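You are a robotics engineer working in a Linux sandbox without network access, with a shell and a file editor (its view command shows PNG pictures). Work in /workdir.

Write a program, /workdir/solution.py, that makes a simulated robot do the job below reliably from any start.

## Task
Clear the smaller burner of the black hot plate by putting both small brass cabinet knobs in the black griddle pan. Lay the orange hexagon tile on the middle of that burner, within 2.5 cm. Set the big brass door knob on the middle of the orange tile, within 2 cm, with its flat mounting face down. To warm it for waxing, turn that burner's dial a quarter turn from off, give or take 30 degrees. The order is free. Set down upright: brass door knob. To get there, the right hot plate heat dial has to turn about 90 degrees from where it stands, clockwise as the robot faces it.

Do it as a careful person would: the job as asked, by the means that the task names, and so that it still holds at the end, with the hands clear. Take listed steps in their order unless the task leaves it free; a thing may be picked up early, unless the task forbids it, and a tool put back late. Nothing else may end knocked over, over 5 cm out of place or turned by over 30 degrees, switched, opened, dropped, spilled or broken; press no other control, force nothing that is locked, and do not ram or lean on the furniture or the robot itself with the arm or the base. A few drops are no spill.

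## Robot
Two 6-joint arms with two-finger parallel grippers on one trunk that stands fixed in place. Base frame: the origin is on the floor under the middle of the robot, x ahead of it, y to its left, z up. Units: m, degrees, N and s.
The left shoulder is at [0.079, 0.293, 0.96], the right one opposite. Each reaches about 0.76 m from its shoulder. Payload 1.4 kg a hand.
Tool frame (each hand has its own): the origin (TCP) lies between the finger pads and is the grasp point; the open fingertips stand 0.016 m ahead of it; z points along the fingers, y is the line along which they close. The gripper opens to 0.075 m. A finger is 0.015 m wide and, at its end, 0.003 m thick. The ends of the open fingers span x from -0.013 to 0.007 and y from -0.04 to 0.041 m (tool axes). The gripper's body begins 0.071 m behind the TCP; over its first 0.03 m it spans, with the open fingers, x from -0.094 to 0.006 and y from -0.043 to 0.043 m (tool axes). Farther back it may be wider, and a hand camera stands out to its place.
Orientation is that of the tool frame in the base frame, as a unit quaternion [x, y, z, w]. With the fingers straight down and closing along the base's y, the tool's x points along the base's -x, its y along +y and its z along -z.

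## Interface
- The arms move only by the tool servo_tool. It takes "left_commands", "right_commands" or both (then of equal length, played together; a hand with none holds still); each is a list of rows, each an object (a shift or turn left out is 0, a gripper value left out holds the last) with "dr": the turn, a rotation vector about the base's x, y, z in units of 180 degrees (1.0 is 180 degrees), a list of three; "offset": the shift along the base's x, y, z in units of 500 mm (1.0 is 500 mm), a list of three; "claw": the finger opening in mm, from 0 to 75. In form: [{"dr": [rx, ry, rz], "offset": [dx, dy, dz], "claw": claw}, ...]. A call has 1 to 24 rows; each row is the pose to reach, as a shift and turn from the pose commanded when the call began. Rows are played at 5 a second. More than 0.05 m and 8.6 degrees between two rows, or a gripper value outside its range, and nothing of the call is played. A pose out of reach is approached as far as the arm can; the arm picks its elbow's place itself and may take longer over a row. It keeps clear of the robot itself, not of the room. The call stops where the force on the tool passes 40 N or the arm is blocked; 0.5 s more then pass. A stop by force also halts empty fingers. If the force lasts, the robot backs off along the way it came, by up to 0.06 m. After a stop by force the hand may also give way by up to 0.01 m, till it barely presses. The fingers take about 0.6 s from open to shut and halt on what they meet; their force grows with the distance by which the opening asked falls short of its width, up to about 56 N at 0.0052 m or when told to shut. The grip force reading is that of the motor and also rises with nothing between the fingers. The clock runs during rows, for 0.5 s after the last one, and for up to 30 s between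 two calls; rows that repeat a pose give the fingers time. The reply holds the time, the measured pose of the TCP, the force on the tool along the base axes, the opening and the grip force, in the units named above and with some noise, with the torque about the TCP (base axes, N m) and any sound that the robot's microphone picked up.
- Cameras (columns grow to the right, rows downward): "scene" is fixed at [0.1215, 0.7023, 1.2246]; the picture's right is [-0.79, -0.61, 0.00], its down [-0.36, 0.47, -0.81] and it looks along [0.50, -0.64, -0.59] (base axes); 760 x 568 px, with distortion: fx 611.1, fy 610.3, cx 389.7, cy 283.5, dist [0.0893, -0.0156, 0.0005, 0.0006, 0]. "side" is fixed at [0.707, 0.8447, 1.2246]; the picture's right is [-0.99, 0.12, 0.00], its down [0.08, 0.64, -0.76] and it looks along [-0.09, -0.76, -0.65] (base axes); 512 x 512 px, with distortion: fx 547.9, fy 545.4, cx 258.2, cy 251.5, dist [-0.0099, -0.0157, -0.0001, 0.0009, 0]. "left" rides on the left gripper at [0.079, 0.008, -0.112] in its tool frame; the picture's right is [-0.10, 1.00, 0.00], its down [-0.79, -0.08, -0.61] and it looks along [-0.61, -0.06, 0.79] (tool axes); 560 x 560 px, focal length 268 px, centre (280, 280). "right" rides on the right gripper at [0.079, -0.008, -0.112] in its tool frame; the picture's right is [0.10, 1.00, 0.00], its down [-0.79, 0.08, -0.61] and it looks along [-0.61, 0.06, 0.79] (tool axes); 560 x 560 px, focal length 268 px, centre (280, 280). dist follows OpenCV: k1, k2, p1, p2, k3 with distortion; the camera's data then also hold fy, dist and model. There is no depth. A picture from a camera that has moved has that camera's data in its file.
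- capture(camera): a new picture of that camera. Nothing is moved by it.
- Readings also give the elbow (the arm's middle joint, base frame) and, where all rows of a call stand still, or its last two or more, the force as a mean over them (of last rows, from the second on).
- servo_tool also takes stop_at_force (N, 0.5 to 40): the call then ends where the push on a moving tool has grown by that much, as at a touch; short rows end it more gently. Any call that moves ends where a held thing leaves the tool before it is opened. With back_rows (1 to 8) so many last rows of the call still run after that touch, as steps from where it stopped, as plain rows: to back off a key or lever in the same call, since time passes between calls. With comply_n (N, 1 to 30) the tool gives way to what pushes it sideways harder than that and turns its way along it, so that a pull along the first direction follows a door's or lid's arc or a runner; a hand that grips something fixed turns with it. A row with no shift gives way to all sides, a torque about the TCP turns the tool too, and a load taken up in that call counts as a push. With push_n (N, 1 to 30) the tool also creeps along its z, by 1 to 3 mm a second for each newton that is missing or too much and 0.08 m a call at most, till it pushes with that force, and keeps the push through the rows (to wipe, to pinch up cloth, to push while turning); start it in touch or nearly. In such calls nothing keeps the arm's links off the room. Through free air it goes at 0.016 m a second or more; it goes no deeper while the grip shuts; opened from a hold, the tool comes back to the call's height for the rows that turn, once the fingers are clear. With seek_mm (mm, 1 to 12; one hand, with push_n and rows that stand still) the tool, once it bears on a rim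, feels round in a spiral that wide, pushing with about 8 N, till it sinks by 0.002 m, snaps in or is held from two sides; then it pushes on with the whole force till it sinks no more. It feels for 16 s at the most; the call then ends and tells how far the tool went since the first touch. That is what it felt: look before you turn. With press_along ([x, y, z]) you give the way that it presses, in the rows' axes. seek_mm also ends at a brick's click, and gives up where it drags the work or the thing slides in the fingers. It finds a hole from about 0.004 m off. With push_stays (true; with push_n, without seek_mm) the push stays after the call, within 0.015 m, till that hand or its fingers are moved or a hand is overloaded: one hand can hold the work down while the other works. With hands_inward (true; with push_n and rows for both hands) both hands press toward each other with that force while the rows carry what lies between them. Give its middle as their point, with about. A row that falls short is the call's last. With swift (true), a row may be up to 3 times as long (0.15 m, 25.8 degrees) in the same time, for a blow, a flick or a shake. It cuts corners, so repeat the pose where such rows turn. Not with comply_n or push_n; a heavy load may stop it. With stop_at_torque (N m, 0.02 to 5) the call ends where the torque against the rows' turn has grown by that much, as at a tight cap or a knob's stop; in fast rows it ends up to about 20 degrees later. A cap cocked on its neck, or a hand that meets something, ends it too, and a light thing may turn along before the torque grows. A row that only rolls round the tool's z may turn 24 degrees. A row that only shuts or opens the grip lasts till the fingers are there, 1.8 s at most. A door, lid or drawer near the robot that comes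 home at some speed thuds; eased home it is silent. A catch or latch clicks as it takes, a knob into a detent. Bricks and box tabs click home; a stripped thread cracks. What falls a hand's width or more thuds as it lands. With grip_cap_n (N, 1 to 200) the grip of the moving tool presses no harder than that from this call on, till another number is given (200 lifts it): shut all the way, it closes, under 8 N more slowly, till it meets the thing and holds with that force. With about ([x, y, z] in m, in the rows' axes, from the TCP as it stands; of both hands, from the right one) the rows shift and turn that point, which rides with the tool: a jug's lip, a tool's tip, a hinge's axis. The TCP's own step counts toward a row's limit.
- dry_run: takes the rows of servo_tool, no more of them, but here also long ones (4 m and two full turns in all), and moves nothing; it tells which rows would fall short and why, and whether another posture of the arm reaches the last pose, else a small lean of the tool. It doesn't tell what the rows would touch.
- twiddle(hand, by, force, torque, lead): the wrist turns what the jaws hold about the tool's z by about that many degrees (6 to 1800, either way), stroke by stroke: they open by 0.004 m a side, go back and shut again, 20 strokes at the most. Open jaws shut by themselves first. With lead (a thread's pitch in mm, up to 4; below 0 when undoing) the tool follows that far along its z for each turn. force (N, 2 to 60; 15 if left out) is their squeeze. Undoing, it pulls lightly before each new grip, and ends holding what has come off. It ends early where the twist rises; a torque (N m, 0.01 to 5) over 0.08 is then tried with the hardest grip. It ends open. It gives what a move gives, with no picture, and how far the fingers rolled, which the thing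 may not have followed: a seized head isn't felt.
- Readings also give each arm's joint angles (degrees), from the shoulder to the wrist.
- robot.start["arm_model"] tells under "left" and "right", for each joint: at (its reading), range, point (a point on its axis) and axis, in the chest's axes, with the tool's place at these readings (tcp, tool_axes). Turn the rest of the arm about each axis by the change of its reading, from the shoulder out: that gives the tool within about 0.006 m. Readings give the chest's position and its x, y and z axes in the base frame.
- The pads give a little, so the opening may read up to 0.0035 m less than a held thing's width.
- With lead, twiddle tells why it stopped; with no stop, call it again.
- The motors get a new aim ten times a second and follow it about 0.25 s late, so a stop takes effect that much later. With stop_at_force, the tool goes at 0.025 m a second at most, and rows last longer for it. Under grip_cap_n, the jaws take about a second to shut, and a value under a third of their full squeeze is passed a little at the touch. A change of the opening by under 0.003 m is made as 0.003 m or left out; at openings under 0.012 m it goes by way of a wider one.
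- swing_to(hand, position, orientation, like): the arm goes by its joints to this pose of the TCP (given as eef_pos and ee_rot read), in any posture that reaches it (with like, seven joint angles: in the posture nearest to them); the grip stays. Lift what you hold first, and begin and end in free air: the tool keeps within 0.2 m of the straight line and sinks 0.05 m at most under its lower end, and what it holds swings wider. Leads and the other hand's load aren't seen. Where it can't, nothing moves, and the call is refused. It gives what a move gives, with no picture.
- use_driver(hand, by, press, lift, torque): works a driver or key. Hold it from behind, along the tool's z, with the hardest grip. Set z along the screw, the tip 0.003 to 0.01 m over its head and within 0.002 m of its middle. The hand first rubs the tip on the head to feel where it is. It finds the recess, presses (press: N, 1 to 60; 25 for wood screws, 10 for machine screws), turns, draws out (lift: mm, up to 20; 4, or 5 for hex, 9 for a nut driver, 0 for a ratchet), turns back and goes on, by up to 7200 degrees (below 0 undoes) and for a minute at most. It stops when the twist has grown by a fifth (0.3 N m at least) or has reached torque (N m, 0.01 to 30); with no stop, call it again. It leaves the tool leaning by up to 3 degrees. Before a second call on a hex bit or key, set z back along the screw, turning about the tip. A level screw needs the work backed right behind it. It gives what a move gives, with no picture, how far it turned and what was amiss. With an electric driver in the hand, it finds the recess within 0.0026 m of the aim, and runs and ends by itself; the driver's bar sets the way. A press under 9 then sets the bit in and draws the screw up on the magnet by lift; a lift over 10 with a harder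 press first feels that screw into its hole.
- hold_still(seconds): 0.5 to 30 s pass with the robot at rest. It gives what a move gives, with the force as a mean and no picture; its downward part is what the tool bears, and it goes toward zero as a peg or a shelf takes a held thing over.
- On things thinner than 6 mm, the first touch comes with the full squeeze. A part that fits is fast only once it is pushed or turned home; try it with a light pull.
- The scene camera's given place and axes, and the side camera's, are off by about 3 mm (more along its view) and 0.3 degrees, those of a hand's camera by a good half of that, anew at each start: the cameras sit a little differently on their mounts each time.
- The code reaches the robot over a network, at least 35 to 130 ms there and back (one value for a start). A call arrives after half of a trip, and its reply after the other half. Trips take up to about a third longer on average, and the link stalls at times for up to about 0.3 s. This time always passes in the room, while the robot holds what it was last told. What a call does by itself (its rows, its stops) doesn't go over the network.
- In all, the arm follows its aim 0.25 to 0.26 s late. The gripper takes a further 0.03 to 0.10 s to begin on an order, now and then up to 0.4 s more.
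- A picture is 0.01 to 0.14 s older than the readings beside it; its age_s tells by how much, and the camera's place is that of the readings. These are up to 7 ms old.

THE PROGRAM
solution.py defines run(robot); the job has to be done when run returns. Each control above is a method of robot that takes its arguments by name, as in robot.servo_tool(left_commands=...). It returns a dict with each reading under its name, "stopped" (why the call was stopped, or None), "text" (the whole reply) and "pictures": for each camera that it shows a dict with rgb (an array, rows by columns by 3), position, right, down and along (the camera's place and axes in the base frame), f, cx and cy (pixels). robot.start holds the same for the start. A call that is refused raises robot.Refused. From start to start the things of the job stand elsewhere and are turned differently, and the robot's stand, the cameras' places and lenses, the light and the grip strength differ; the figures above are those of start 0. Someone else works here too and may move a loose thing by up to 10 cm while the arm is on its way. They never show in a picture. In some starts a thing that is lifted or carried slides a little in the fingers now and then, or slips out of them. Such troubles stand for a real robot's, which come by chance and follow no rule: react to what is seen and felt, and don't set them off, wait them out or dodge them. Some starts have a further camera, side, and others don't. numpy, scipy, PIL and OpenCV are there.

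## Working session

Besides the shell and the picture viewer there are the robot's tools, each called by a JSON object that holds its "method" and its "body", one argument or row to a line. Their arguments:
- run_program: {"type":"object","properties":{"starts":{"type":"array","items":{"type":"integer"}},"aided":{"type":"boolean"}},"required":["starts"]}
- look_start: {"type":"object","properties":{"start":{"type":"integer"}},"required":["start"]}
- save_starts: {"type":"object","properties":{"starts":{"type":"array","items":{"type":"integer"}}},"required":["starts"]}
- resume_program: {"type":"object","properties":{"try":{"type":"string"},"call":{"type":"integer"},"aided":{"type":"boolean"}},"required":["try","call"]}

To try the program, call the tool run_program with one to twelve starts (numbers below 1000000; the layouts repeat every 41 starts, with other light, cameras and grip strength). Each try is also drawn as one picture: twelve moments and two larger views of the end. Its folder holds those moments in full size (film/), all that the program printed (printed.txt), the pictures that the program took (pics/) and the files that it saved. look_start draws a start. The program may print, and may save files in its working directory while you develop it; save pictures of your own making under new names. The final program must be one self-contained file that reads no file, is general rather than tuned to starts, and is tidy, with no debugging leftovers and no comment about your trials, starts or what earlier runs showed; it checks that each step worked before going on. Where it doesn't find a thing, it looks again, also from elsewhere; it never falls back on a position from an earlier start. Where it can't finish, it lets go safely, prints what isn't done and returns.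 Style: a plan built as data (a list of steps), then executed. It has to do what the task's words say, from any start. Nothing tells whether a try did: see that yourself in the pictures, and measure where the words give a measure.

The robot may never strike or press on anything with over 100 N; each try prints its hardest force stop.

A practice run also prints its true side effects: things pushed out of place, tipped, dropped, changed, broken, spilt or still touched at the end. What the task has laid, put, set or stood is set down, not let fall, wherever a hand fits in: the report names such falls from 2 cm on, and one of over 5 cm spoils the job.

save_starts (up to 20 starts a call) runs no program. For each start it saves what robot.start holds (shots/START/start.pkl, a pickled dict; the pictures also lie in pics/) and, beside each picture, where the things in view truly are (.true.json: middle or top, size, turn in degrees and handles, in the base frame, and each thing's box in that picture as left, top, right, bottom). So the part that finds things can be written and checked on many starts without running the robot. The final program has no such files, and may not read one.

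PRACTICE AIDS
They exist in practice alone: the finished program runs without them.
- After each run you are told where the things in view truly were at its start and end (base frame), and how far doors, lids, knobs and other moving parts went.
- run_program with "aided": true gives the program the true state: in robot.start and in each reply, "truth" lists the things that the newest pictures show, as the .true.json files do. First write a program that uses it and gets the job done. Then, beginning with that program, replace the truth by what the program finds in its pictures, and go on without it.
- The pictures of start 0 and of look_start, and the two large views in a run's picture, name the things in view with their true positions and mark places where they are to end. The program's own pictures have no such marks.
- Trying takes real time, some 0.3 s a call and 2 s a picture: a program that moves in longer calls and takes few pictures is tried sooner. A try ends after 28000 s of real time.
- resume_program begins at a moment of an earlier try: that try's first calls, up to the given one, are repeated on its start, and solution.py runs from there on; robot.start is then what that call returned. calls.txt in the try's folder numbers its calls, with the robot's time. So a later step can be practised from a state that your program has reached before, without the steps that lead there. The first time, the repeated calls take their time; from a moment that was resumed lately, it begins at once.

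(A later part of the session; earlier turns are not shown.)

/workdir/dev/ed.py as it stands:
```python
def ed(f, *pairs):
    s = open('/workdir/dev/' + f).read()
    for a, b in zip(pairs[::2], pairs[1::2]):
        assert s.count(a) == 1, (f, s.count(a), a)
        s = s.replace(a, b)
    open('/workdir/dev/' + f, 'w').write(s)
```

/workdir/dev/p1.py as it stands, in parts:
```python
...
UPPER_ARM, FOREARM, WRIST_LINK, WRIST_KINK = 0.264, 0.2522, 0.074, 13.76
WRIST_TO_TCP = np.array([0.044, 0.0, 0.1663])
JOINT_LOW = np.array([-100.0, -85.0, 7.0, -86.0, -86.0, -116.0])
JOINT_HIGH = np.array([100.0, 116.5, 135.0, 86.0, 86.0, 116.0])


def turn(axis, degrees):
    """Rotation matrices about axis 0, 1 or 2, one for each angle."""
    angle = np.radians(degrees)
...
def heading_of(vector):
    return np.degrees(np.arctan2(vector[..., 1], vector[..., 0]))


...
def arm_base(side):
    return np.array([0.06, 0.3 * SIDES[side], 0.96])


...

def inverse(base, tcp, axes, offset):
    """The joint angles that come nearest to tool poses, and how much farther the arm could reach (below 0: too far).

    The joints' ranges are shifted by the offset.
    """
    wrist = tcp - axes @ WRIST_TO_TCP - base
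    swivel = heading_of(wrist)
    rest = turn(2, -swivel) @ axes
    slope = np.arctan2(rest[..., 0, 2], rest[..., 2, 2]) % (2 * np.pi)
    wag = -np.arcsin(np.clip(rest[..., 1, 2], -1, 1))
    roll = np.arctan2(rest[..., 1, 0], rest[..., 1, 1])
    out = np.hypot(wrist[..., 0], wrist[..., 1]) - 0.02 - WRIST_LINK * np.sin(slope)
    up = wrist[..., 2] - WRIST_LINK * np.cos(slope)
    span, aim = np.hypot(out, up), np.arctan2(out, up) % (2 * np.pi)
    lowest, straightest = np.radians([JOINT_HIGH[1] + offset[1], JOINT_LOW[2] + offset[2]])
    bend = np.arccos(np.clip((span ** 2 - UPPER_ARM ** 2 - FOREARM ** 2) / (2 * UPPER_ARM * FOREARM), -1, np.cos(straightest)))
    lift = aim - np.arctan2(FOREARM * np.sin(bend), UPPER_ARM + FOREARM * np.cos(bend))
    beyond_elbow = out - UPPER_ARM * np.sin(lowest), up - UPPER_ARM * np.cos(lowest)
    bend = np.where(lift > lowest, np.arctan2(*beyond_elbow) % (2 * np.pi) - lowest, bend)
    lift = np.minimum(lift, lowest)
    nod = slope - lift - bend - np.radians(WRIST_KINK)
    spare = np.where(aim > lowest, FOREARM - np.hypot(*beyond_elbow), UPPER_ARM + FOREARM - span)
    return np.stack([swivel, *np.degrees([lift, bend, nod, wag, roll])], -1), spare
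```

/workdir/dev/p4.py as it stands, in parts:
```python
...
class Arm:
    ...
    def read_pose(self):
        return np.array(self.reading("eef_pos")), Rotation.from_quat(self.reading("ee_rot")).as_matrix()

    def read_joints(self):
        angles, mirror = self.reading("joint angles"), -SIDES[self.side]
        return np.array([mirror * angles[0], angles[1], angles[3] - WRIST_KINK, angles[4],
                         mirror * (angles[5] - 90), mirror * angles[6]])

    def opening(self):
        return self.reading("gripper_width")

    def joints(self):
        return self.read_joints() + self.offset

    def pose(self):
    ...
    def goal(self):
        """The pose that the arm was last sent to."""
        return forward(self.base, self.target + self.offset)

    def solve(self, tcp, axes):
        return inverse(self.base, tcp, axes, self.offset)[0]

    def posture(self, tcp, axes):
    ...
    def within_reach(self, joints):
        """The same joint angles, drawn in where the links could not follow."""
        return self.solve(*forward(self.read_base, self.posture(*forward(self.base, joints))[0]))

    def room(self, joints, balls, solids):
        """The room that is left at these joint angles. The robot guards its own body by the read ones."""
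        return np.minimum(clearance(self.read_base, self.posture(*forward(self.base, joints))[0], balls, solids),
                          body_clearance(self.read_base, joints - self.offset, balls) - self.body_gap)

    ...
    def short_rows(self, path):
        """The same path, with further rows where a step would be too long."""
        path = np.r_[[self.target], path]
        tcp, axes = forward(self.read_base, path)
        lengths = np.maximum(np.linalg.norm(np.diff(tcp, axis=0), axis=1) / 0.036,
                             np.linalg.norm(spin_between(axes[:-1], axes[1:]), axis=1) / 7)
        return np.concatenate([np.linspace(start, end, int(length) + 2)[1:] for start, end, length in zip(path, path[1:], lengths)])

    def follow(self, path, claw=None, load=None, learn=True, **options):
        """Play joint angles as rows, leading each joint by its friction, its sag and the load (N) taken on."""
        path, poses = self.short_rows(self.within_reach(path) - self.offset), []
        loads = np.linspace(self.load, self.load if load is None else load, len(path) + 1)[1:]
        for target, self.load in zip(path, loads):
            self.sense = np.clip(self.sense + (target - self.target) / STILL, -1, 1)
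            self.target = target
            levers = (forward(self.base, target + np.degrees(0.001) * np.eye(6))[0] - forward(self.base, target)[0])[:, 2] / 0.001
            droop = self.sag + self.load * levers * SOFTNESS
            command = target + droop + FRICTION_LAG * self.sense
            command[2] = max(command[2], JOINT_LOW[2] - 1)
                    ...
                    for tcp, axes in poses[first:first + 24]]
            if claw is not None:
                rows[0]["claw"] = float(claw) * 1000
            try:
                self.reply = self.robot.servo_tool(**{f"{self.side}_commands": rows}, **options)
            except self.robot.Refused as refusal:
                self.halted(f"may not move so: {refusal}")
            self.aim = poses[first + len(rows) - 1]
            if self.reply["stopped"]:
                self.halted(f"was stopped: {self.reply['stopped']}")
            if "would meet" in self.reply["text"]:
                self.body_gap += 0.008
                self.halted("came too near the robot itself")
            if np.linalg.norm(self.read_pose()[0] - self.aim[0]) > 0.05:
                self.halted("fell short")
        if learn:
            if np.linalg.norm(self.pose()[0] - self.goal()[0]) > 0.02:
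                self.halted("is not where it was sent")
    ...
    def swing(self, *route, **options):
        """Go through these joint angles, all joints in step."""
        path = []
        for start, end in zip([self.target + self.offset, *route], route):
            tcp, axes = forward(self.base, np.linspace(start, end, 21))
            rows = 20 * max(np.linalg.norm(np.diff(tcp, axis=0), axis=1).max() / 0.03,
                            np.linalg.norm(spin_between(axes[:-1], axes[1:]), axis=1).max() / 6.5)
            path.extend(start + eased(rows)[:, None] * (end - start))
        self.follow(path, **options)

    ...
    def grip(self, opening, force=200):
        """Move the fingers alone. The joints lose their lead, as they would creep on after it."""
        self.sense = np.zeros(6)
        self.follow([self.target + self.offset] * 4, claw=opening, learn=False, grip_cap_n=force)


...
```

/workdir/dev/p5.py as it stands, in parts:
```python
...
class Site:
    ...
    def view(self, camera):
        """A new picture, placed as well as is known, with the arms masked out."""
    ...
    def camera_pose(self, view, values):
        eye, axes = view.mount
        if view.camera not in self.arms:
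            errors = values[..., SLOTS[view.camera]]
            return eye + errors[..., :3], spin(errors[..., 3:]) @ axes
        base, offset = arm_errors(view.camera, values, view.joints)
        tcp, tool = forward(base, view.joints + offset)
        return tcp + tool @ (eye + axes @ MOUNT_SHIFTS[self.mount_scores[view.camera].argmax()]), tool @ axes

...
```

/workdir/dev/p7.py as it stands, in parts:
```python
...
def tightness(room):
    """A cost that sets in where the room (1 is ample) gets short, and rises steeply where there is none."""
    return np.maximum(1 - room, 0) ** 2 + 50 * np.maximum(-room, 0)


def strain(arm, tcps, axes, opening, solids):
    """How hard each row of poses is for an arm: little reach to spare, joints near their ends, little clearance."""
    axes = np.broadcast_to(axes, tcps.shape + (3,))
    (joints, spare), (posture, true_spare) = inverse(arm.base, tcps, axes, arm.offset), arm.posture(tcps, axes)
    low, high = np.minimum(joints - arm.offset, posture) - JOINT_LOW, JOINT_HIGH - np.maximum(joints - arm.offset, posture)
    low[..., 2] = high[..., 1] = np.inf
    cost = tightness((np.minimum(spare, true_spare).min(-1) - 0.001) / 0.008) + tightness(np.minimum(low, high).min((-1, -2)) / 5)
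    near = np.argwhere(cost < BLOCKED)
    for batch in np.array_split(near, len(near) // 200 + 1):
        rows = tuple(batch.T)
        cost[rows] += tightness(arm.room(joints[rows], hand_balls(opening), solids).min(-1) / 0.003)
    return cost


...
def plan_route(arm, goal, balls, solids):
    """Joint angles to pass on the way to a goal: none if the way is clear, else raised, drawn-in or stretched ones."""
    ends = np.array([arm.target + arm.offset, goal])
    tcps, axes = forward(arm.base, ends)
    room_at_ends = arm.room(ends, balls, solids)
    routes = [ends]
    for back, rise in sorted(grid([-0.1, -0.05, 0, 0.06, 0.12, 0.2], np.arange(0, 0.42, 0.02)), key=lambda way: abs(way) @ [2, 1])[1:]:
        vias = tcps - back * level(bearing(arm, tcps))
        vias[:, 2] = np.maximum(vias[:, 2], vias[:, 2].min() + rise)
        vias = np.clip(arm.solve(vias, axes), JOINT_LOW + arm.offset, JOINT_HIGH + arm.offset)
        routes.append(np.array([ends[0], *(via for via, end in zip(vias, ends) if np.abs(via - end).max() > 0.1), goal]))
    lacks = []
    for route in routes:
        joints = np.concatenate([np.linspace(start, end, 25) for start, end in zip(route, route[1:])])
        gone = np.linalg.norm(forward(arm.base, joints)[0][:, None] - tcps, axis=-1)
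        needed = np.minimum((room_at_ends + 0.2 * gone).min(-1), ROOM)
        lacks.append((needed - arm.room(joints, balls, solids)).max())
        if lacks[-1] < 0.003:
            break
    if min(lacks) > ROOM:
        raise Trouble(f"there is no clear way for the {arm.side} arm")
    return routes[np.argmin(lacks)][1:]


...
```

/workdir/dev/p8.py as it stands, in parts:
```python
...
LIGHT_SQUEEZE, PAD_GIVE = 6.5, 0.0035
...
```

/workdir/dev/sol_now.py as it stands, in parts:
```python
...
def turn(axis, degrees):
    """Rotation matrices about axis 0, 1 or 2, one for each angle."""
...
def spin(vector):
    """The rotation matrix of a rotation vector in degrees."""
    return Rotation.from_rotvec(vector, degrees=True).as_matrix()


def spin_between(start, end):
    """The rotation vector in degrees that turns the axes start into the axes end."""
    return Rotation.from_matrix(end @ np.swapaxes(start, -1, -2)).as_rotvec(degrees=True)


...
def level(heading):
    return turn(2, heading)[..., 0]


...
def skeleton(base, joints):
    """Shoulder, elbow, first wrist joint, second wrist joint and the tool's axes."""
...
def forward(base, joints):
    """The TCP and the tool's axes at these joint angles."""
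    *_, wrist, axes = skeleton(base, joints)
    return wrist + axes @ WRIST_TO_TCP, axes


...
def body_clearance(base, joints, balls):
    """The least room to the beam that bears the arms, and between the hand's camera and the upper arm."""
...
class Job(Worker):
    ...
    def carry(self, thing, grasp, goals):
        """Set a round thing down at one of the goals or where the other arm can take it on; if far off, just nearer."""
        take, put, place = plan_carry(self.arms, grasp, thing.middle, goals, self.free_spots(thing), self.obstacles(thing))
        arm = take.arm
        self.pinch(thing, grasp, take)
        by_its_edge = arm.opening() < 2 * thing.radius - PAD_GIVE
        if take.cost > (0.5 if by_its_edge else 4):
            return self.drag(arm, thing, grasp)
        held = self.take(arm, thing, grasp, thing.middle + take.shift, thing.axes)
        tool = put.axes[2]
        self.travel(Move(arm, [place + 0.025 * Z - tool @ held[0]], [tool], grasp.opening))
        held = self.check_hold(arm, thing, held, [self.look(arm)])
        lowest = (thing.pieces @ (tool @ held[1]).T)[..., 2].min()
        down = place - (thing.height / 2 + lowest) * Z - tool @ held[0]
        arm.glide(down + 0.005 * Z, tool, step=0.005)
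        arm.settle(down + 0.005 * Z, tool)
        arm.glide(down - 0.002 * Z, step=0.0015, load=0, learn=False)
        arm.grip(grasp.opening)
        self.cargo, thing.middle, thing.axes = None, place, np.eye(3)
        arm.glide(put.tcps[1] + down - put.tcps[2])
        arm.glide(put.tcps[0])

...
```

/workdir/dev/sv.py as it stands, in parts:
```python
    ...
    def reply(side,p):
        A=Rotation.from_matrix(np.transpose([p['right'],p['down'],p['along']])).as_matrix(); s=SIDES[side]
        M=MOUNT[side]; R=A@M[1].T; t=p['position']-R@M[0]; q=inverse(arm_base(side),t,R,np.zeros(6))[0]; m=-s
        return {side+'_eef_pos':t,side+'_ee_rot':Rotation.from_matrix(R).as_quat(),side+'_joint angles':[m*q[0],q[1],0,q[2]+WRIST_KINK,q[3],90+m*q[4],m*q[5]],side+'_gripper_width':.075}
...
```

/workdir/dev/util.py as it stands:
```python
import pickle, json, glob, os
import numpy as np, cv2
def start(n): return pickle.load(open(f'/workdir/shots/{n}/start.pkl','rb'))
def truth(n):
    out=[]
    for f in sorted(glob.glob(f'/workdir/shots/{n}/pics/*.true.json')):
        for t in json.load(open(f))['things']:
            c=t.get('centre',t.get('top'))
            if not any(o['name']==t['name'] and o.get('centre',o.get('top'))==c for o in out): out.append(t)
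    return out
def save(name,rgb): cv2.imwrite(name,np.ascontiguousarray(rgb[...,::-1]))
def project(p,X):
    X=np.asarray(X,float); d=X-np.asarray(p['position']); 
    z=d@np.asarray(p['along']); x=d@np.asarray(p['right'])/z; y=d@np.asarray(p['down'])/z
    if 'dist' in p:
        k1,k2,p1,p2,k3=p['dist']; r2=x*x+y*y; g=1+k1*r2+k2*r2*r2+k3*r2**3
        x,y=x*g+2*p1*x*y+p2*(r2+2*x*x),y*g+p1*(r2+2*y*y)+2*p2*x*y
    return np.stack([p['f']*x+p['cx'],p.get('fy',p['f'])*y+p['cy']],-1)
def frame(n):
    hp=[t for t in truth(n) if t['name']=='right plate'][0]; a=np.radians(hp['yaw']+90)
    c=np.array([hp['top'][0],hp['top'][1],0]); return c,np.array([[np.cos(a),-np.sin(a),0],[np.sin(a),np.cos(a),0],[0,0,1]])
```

```bash
cd /workdir/dev; cat > t52.py <<'E'
exec(open('ld.py').read())
import pickle
from scipy.optimize import least_squares
rows=pickle.load(open('str.pkl','rb')); G={}
for r in rows: G.setdefault((r[0][8:],r[1]),[]).append(r)
def jac(q):
    t,a=forward(0,q); T,A=forward(0,q+1e-3*np.eye(6)); return np.c_[T-t,np.radians(spin_between(a,A))].T/np.radians(1e-3)
def dls(q,sh,off,lam,w):
    J=jac(q)*np.r_[1,1,1,w,w,w][:,None]; return forward(0,q+off+np.degrees(J.T@np.linalg.solve(J@J.T+lam**2*np.eye(6),np.r_[sh,0,0,0])))
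def closed(q,sh,off,lam,w):
    j=q+off; _,e,wr,*_=skeleton(0,j); s=skeleton(0,j)[0]; u=(wr-s)/np.linalg.norm(wr-s); k=sh@u/0.129*57.3**2; b=q[2]
    jb=np.hypot(j[2],w*k*b/(b*b+(lam*500)**2)); return forward(sh,j+(jb-j[2])*np.array([0,-.49,1,-.51,0,0]))
def none(q,sh,off,lam,w): return forward(sh,q+off)
for name,f,x0 in (('none',none,[.01,1]),('dls',dls,[.012,.3]),('closed',closed,[.01,1])):
  def res(x,show=False):
    out=[]
    for i,(k,rs) in enumerate(G.items()):
        R=[]
        for d,side,q,sh,off,m,C in rs[:9]:
            if np.sqrt(C[0,0])>.002 or q[2]<(11 if name=='dls' else 57.3*np.sqrt(abs(sh@level(q[0]))/.129)*1.05): continue
            t0,a0=forward(sh,q+off); t,a=f(q,sh+x[2+i]*level(q[0]),off,*x[:2]); P=turn(2,q[0])
            R.append(np.r_[q[2],((t0+m[:3]-t)@P*1e3)[[0,2]],(spin_between(a,spin(m[3:])@a0)@P)[1]*3])
        R=np.array(R); b=R[:,1:].mean(0); out.append((R[:,1:]-b).ravel()); out.append(b[:1]/2); out.append([x[2+i]/.003])
        if show: print(k,'%.1f'%(x[2+i]*1e3),b,' '.join('%d:%.1f/%.1f'%(r[0],r[1]-b[0],r[2]-b[1]) for r in R))
    return np.concatenate(out)
  s=least_squares(res,np.r_[x0,np.zeros(8)],x_scale=[.01,.3]+[.002]*8,loss='soft_l1'); print(name,s.x[:2].round(4).tolist(),round(np.std(s.fun),2)); res(s.x,True)
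E
OMP_NUM_THREADS=1 python t52.py
```

```text
none [0.01, 1.0] 0.94
('045_start103', 'left') -1.1 [-0.5  0.7 -0.4] 85:1.6/-1.1 65:1.1/-0.3 50:0.9/0.2 39:0.1/0.4 30:-0.9/0.5 24:-2.7/0.3
('045_start103', 'right') -1.2 [-0.5  1.4  0. ] 84:0.9/-1.4 64:0.8/-0.9 49:0.4/-1.0 37:0.4/0.5 28:-0.1/0.9 20:-0.8/0.8 15:-1.5/1.0
('045_start17', 'left') -0.4 [-0.2  0.4 -0.5] 84:0.7/0.3 64:0.8/0.2 49:0.9/0.2 36:-0.4/-0.2 27:-1.9/-0.6
('045_start17', 'right') -0.6 [-0.3 -0.  -0.1] 84:0.2/-0.9 64:0.7/-0.2 49:-0.5/-0.8 37:-0.3/0.5 27:-0.1/0.1 20:0.2/0.4 14:-0.2/0.8
('045_start20', 'left') -0.2 [-0.1  0.3 -0.4] 85:-0.1/-1.6 64:0.1/-0.2 49:0.2/-0.0 37:-0.2/0.1 28:-0.2/0.1 22:0.0/0.3 17:0.0/0.4 11:-0.1/0.4 8:0.1/0.4
('045_start20', 'right') -0.8 [-0.4  0.2  0.4] 84:2.5/-0.2 65:2.5/0.7 50:1.3/0.3 38:0.0/0.3 29:-1.4/0.0 22:-4.9/-1.2
('045_start5', 'left') -0.2 [-0.1  1.6  0.2] 85:0.9/-0.9 65:0.0/-0.4 50:0.3/0.2 38:0.1/0.4 30:-0.1/-0.0 23:-0.2/0.0 18:-0.2/0.4 15:-0.7/0.3 13:-0.1/-0.0
('045_start5', 'right') -1.8 [-0.7  0.8 -0.2] 84:4.6/0.6 65:3.6/0.3 50:0.5/-0.3 38:-0.2/0.1 29:-0.3/0.3 22:-3.1/-0.5 17:-5.1/-0.5
dls [0.015, 165.7539] 0.67
('045_start103', 'left') -0.2 [ 1.2  0.9 -0.3] 85:-0.4/-1.3 65:-0.5/-0.4 50:-0.1/0.1 39:0.0/0.3 30:0.5/0.3 24:0.6/0.1 19:0.6/0.3 17:0.3/0.5 13:-0.9/0.1
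('045_start103', 'right') -1.5 [0.8 1.5 0.1] 84:-0.0/-1.6 64:-0.0/-1.1 49:-0.3/-1.1 37:-0.1/0.3 28:-0.1/0.8 20:0.1/0.6 15:0.2/0.9 11:0.3/1.2
('045_start17', 'left') 0.5 [-0.1  1.2 -1.1] 84:-0.1/-0.3 64:0.2/-0.4 49:0.5/-0.5 36:-0.3/-0.9 27:-1.0/-1.3 19:0.4/0.4 14:0.3/3.1
('045_start17', 'right') -0.7 [-0.1  0.  -0.1] 84:0.2/-0.9 64:0.7/-0.2 49:-0.5/-0.8 37:-0.3/0.5 27:-0.1/0.1 20:0.2/0.4 14:-0.3/0.8
('045_start20', 'left') -0.1 [-0.2  0.2 -0.3] 85:-0.1/-1.5 64:0.1/-0.2 49:0.3/0.0 37:-0.1/0.2 28:-0.1/0.2 22:0.0/0.4 17:0.0/0.5 11:-0.2/0.5
('045_start20', 'right') 2.4 [-0.7 -0.1  0.6] 84:0.3/0.1 65:0.8/1.1 50:0.2/0.7 38:0.0/0.7 29:0.4/0.3 22:-0.5/-1.0 17:-2.4/-2.6 12:0.7/-0.1 12:0.5/0.8
('045_start5', 'left') 0.3 [-0.6  1.6  0.2] 85:0.9/-0.9 65:-0.0/-0.4 50:0.3/0.2 38:0.0/0.4 30:-0.1/-0.0 23:-0.2/0.0 18:-0.1/0.4 15:-0.7/0.3 13:-0.1/-0.0
('045_start5', 'right') 5.5 [-4.6  0.6  0.1] 84:1.7/0.8 65:1.0/0.4 50:-1.5/-0.2 38:-1.2/0.3 29:0.2/0.5 22:-0.0/-0.3 17:0.5/-0.4 13:-0.7/-1.1
closed [0.0144, 1.1833] 0.51
('045_start103', 'left') -1.5 [ 2.4  0.6 -0.4] 85:-0.4/-1.1 65:-0.5/-0.3 50:-0.1/0.2 39:0.0/0.4 30:0.4/0.4 24:0.4/0.2
('045_start103', 'right') -0.9 [0.1 1.3 0. ] 84:-0.0/-1.4 64:-0.0/-0.9 49:-0.2/-0.9 37:-0.0/0.5 28:-0.1/0.9 20:0.1/0.8 15:0.2/1.0
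('045_start17', 'left') 1.2 [-0.1  0.4 -0.5] 84:-0.6/0.3 64:-0.1/0.3 49:0.4/0.2 36:0.1/-0.2 27:0.2/-0.6
('045_start17', 'right') 0.4 [-0.9 -0.  -0.1] 84:-0.2/-0.9 64:0.4/-0.2 49:-0.8/-0.8 37:-0.5/0.5 27:-0.1/0.1 20:0.5/0.4 14:0.6/0.8
('045_start20', 'left') -0.2 [-0.1  0.3 -0.4] 85:-0.1/-1.6 64:0.1/-0.2 49:0.2/-0.0 37:-0.2/0.1 28:-0.2/0.1 22:0.0/0.3 17:0.0/0.4 11:-0.1/0.4 8:0.1/0.4
('045_start20', 'right') 1.9 [0.1 0.1 0.4] 84:-0.1/-0.1 65:0.4/0.8 50:-0.1/0.4 38:-0.2/0.3 29:0.3/-0.0 22:-0.4/-1.4
('045_start5', 'left') -0.3 [0.  1.6 0.2] 85:0.9/-0.9 65:0.0/-0.4 50:0.3/0.2 38:0.0/0.4 30:-0.1/-0.0 23:-0.2/0.0 18:-0.2/0.4 15:-0.7/0.3 13:-0.1/-0.0
('045_start5', 'right') 4.0 [-3.3  0.7 -0.2] 84:1.8/0.7 65:1.2/0.3 50:-1.3/-0.3 38:-1.1/0.2 29:0.0/0.3 22:-0.4/-0.5 17:-0.1/-0.7
```

```bash
cd /workdir/dev; cp -r . /tmp/dev_042 2>/dev/null; grep -n "offset" p[2-9].py | grep -v '"offset"' | cut -c1-170; cat > e.py <<'E'
from ed import ed
s=open('p1.py').read(); a=s.index('def inverse(')
s=s[:a]+'''def elbow_give(shift, joints):
    """The part of a base shift that lies along the arm, in square degrees of the elbow's bend.

    The elbow bends by this over its angle to make up that part, which leaves a stretched arm too short.
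    """
    along = (turn(2, joints[..., 0]) @ turn(1, joints[..., 1] + LEAN * joints[..., 2]))[..., 2]
    return np.abs((shift * along).sum(-1)) * (1 / UPPER_ARM + 1 / FOREARM) * np.degrees(1) ** 2


def shortened(shift, joints):
    """The joint angles that show how far an arm with a shifted base truly reaches."""
    give = elbow_give(shift, joints)
    bend = np.maximum(joints[..., 2], np.sqrt(give))
    return joints + (np.hypot(bend, give / bend) - joints[..., 2])[..., None] * BEND_ALONE


def lengthened(shift, joints):
    """The inverse of shortened."""
    give, square = elbow_give(shift, joints), joints[..., 2] ** 2 / 2
    bend = np.sqrt(np.maximum(square + np.sqrt(np.maximum(square ** 2 - give ** 2, 0)), LEAST_GIVE * give))
    return joints + (bend - joints[..., 2])[..., None] * BEND_ALONE


def inverse(base, tcp, axes, offset, shift=0.0):
    """The joint angles that come nearest to tool poses, and how much farther the arm could reach (below 0: too far).

    The joints' ranges are moved by the offset; the base stands off its true place by the shift.
    """
    wrist = tcp - axes @ WRIST_TO_TCP - base
    swivel = heading_of(wrist)
    rest = turn(2, -swivel) @ axes
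    slope = np.arctan2(rest[..., 0, 2], rest[..., 2, 2]) % (2 * np.pi)
    wag = -np.arcsin(np.clip(rest[..., 1, 2], -1, 1))
    roll = np.arctan2(rest[..., 1, 0], rest[..., 1, 1])
    out = np.hypot(wrist[..., 0], wrist[..., 1]) - 0.02 - WRIST_LINK * np.sin(slope)
    up = wrist[..., 2] - WRIST_LINK * np.cos(slope)
    span, aim = np.hypot(out, up), np.degrees(np.arctan2(out, up)) % 360
    give = elbow_give(shift, np.stack([swivel, aim, 0 * aim], -1))
    least = np.maximum(np.clip((aim - JOINT_HIGH[1] - offset[1]) / LEAN, JOINT_LOW[2], 150), np.sqrt(LEAST_GIVE * give))
    longest = np.abs(UPPER_ARM + FOREARM * np.exp(1j * np.radians(np.hypot(least, give / least))))
    bend = np.arccos(np.maximum((np.minimum(span, longest) ** 2 - UPPER_ARM ** 2 - FOREARM ** 2) / (2 * UPPER_ARM * FOREARM), -1))
    lift = np.radians(aim) - np.arctan2(FOREARM * np.sin(bend), UPPER_ARM + FOREARM * np.cos(bend))
    nod = slope - lift - bend - np.radians(WRIST_KINK)
    return np.stack([swivel, *np.degrees([lift, bend, nod, wag, roll])], -1), longest - span
'''
open('p1.py','w').write(s)
ed('p1.py','''JOINT_HIGH = np.array([100.0, 116.5, 135.0, 86.0, 86.0, 116.0])
''','''JOINT_HIGH = np.array([100.0, 116.5, 135.0, 86.0, 86.0, 116.0])
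LEAN = FOREARM / (UPPER_ARM + FOREARM)
BEND_ALONE = np.array([0.0, -LEAN, 1.0, LEAN - 1, 0.0, 0.0])
LEAST_GIVE = 1.5
''')
ed('p4.py','''    def joints(self):
        return self.read_joints() + self.offset
''','''    def corrected(self, read):
        return shortened(self.base - self.read_base, read + self.offset)

    def as_read(self, joints):
        return lengthened(self.base - self.read_base, joints) - self.offset

    def joints(self):
        return self.corrected(self.read_joints())

    def sent(self):
        """The joint angles that the arm was last sent to."""
        return self.corrected(self.target)
''','''        """The pose that the arm was last sent to."""
        return forward(self.base, self.target + self.offset)

    def solve(self, tcp, axes):
        return inverse(self.base, tcp, axes, self.offset)[0]
''','''        return forward(self.base, self.sent())

    def reach(self, tcp, axes):
        return inverse(self.base, tcp, axes, self.offset, self.base - self.read_base)

    def solve(self, tcp, axes):
        return self.reach(tcp, axes)[0]
''','body_clearance(self.read_base, joints - self.offset, balls)','body_clearance(self.read_base, self.as_read(joints), balls)',
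'self.short_rows(self.within_reach(path) - self.offset)','self.short_rows(self.as_read(self.within_reach(np.array(path))))',
'zip([self.target + self.offset, *route], route)','zip([self.sent(), *route], route)',
'''        self.follow([self.target + self.offset] * 4, claw=opening, learn=False, grip_cap_n=force)
''','''        self.follow([self.sent()] * 4, claw=opening, learn=False, grip_cap_n=force)
''','''            if self.reply["stopped"]:
''','''            if self.reply["stopped"] and "grip_cap_n" in options and "left the tool" in self.reply["stopped"]:
                self.aim = self.read_pose()
            elif self.reply["stopped"]:
''')
ed('p5.py','forward(base, view.joints + offset)','forward(base, shortened(base - arm_base(view.camera), view.joints + offset))')
ed('p7.py','inverse(arm.base, tcps, axes, arm.offset), arm.posture','arm.reach(tcps, axes), arm.posture',
'tightness((np.minimum(spare, true_spare).min(-1) - 0.001) / 0.008)','tightness(np.minimum(spare, true_spare).min(-1) / 0.008)',
'np.array([arm.target + arm.offset, goal])','np.array([arm.sent(), goal])')
ed('p8.py','by_its_edge = arm.opening() < 2 * thing.radius - PAD_GIVE','XX') if 0 else 0
E
python e.py; grep -h -B3 -E "dragged door|took door" ../runs/0[34]*/printed.txt | grep -E "6\.5\]|200\.\]" | awk '{for(i=1;i<=NF;i++) if($i=="err") printf "%s:%s ", $(i-2), $(i-1)}'; echo; grep -h -E "took (first|second)" ../runs/0[34][26]*/printed.txt | grep -o "w 0.0[0-9]*" | sort | uniq -c | tr '\n' ' '; cat t11.py
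```

```text
p4.py:13:    """One arm. Its hand truly is where it would be with offsets on the read joint angles and a shifted base.
p4.py:23:        self.offset = np.zeros(6)
p4.py:46:        return self.read_joints() + self.offset
p4.py:57:        return forward(self.base, self.target + self.offset)
p4.py:60:        return inverse(self.base, tcp, axes, self.offset)[0]
p4.py:73:                          body_clearance(self.read_base, joints - self.offset, balls) - self.body_gap)
p4.py:91:        path, poses = self.short_rows(self.within_reach(path) - self.offset), []
p4.py:130:        for start, end in zip([self.target + self.offset, *route], route):
p4.py:170:        self.follow([self.target + self.offset] * 4, claw=opening, learn=False, grip_cap_n=force)
p5.py:44:    """The shifted base of an arm, and the offsets on these read joint angles, that give its hand's true pose.
p5.py:46:    Each joint has a lasting offset, some play, and flexes under the weight of the next link.
p5.py:47:    The base is shifted so that the lasting offsets leave the TCP nearly in its place in the home posture.
p5.py:139:        base, offset = arm_errors(view.camera, values, view.joints)
p5.py:140:        tcp, tool = forward(base, view.joints + offset)
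p5.py:158:            arm.base, arm.offset = arm_errors(side, values, arm.read_joints())
p5.py:216:        """Let a new picture of a hand's camera correct that arm's joint offsets; afresh, little is taken as known."""
p7.py:58:    (joints, spare), (posture, true_spare) = inverse(arm.base, tcps, axes, arm.offset), arm.posture(tcps, axes)
p7.py:59:    low, high = np.minimum(joints - arm.offset, posture) - JOINT_LOW, JOINT_HIGH - np.maximum(joints - arm.offset, posture)
p7.py:104:    ends = np.array([arm.target + arm.offset, goal])
p7.py:111:        vias = np.clip(arm.solve(vias, axes), JOINT_LOW + arm.offset, JOINT_HIGH + arm.offset)
p8.py:37:        """A picture from a hand's camera, which also corrects that arm's joint offsets."""
p8.py:50:                arm.swing(PARKED + arm.offset)
200.]:0.0589 6.5]:0.0616 6.5]:0.0616 200.]:0.0612 6.5]:0.062 6.5]:0.062 200.]:0.0612 6.5]:0.0598 6.5]:0.0598 200.]:0.0592 6.5]:0.0619 6.5]:0.0619 200.]:0.0612 6.5]:0.0611 6.5]:0.0605 200.]:0.0598 6.5]:0.0611 6.5]:0.0607 200.]:0.0588 6.5]:0.0589 6.5]:0.0589 200.]:0.0584 6.5]:0.0571 6.5]:0.0571 6.5]:0.0574 6.5]:0.0574 6.5]:0.0574 6.5]:0.0574 6.5]:0.0571 6.5]:0.0571 6.5]:0.0612 6.5]:0.0612 200.]:0.0603 6.5]:0.0617 6.5]:0.0617 200.]:0.0611 6.5]:0.0619 6.5]:0.0619 200.]:0.0612 6.5]:0.0612 6.5]:0.06 200.]:0.0597 6.5]:0.0618 6.5]:0.0618 200.]:0.0612 6.5]:0.0613 6.5]:0.0613 200.]:0.0607 6.5]:0.0613 6.5]:0.0607 200.]:0.0601 6.5]:0.0602 6.5]:0.0598 200.]:0.0592 6.5]:0.0616 6.5]:0.0616 200.]:0.0612 6.5]:0.0573 6.5]:0.0573 200.]:0.057 6.5]:0.0609 6.5]:0.0603 200.]:0.0598 6.5]:0.0573 6.5]:0.0573 6.5]:0.0611 6.5]:0.0611 200.]:0.0607 6.5]:0.0618 6.5]:0.0618 200.]:0.0614 6.5]:0.0571 6.5]:0.0571 6.5]:0.0574 6.5]:0.0574 6.5]:0.0571 6.5]:0.0571 6.5]:0.0574 6.5]:0.0574 6.5]:0.0609 6.5]:0.0606 200.]:0.06 6.5]:0.0612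 6.5]:0.0612 200.]:0.0606 6.5]:0.0614 6.5]:0.0614 200.]:0.0605 6.5]:0.061 6.5]:0.0592 200.]:0.0584 6.5]:0.0581 6.5]:0.0581 200.]:0.0574 6.5]:0.0615 6.5]:0.0615 200.]:0.0612 6.5]:0.0582 6.5]:0.0582 6.5]:0.0573 6.5]:0.0573 6.5]:0.0576 6.5]:0.0576 6.5]:0.0576 6.5]:0.0576 6.5]:0.0573 6.5]:0.0573 6.5]:0.0612 6.5]:0.0612 200.]:0.0606 6.5]:0.0618 6.5]:0.0618 200.]:0.0614 6.5]:0.0573 6.5]:0.0573 6.5]:0.0573 6.5]:0.0573 6.5]:0.0617 6.5]:0.0617 200.]:0.0611 6.5]:0.0572 6.5]:0.0572 6.5]:0.0572 6.5]:0.0572 6.5]:0.0614 6.5]:0.0614 200.]:0.0607 6.5]:0.0602 6.5]:0.0602 200.]:0.0595 6.5]:0.0618 6.5]:0.0618 200.]:0.0613 6.5]:0.0605 6.5]:0.0605 200.]:0.0599 6.5]:0.0616 6.5]:0.0616 200.]:0.061 
      1 w 0.0269       1 w 0.027       4 w 0.0272      11 w 0.0273       6 w 0.0274       1 w 0.0275       4 w 0.0276       1 w 0.0277       3 w 0.0278       2 w 0.0279       2 w 0.028       2 w 0.0281       1 w 0.0282       4 w 0.0283       1 w 0.0285       1 w 0.0286       3 w 0.0287       2 w 0.0288       3 w 0.029 from ld import *
np.set_printoptions(precision=3,suppress=True,linewidth=220)
def desc(m,k=-1):
    R=m.axes[k]; return '%s c%.1f h%d p%d'%(m.arm.side[0].upper(),m.cost,round(heading_of(R[:,2])),round(-np.degrees(np.arcsin(R[2,2]))))
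def tr(f):
    try: return f()
    except Trouble as e: return 'XXXX'
rng=np.random.default_rng(int(sys.argv[2]) if len(sys.argv)>2 else 0)
for n in eval(sys.argv[1]):
    r=Fake(n); j=Job(r); A=j.arms; S=j.site; c,R=frame(n); h=heading_of(R[:,0]); t0=time.time()
    if len(sys.argv)>2:
        c=c+rng.normal(size=3)*.002
        for a in A: a.offset=rng.normal(size=6)*[1,.9,.9,1.8,1.8,2.5]
    S.values[:9]=[*c[:2],.44+c[2],h,*(c+R@[-.02,.24,0])[:2],*(c+R@[-.2396,-.415,0])[:2],h]
    j.box=Solid(S.point([-.14,-.235,0]),BOX_HALF,.49+c[2],h); tile,door,k1,k2=j.things; T=truth(n)
    for t in (tile,door,k1,k2): t.axes=np.eye(3)
    tile.middle=S.point([-.14,-.235,.0535]); tile.axes=turn(2,h+30); door.middle=np.array([t['centre'] for t in T if 'door' in t['name']][0])
    k1.middle=S.point([-.05,.015,.0875]); k2.middle=S.point([.01,.035,.0875]); out=[]
    def carry(th,g,goals):
        a,b,p=plan_carry(A,g,th.middle,goals,j.free_spots(th),j.obstacles(th)); th.middle=p; out.append(desc(a)+'>c%.1f'%b.cost)
    def push(m): tile.middle=tile.middle+m.slide; out.append('push %d w%d '%(m.opening*1e3,heading_of(m.slide)-h)+desc(m))
    def lay():
        m=cheapest(j.scoops(),''); a=m.arm; a.pose=lambda:m.pose(-1)
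        l=plan_lay(a,m.axes[-1],np.array([0,0,.04]),turn(0,90),j.burner(),j.obstacles(tile)); s=l.index//130*5; out.append('scoop '+desc(m)+' lay '+desc(l)+' s%d'%s)
        tile.middle=j.burner()+.0035*Z-s/1e3*level(bearing(a,j.burner()))
    def dl(_):
        m,s=plan_turn(A,S.point(DIAL_FOOT),h,90-j.dial,j.obstacles()); j.dial+=s; out.append('dial '+desc(m,2)+' %d'%s)
    j.carry,j.push=carry,push
    for _ in range(14):
        st=next((s for s in PLAN if not s.done(j)),None)
        if st is None: break
        try: {Job.lay_tile:lambda _:lay(),Job.turn_dial:dl}.get(st.action,st.action)(j)
        except Trouble as e: out.append('XXXX '+str(e)); break
    print(n,c[:2],'|'.join(out),'%.0fs'%(time.time()-t0),flush=True)
```

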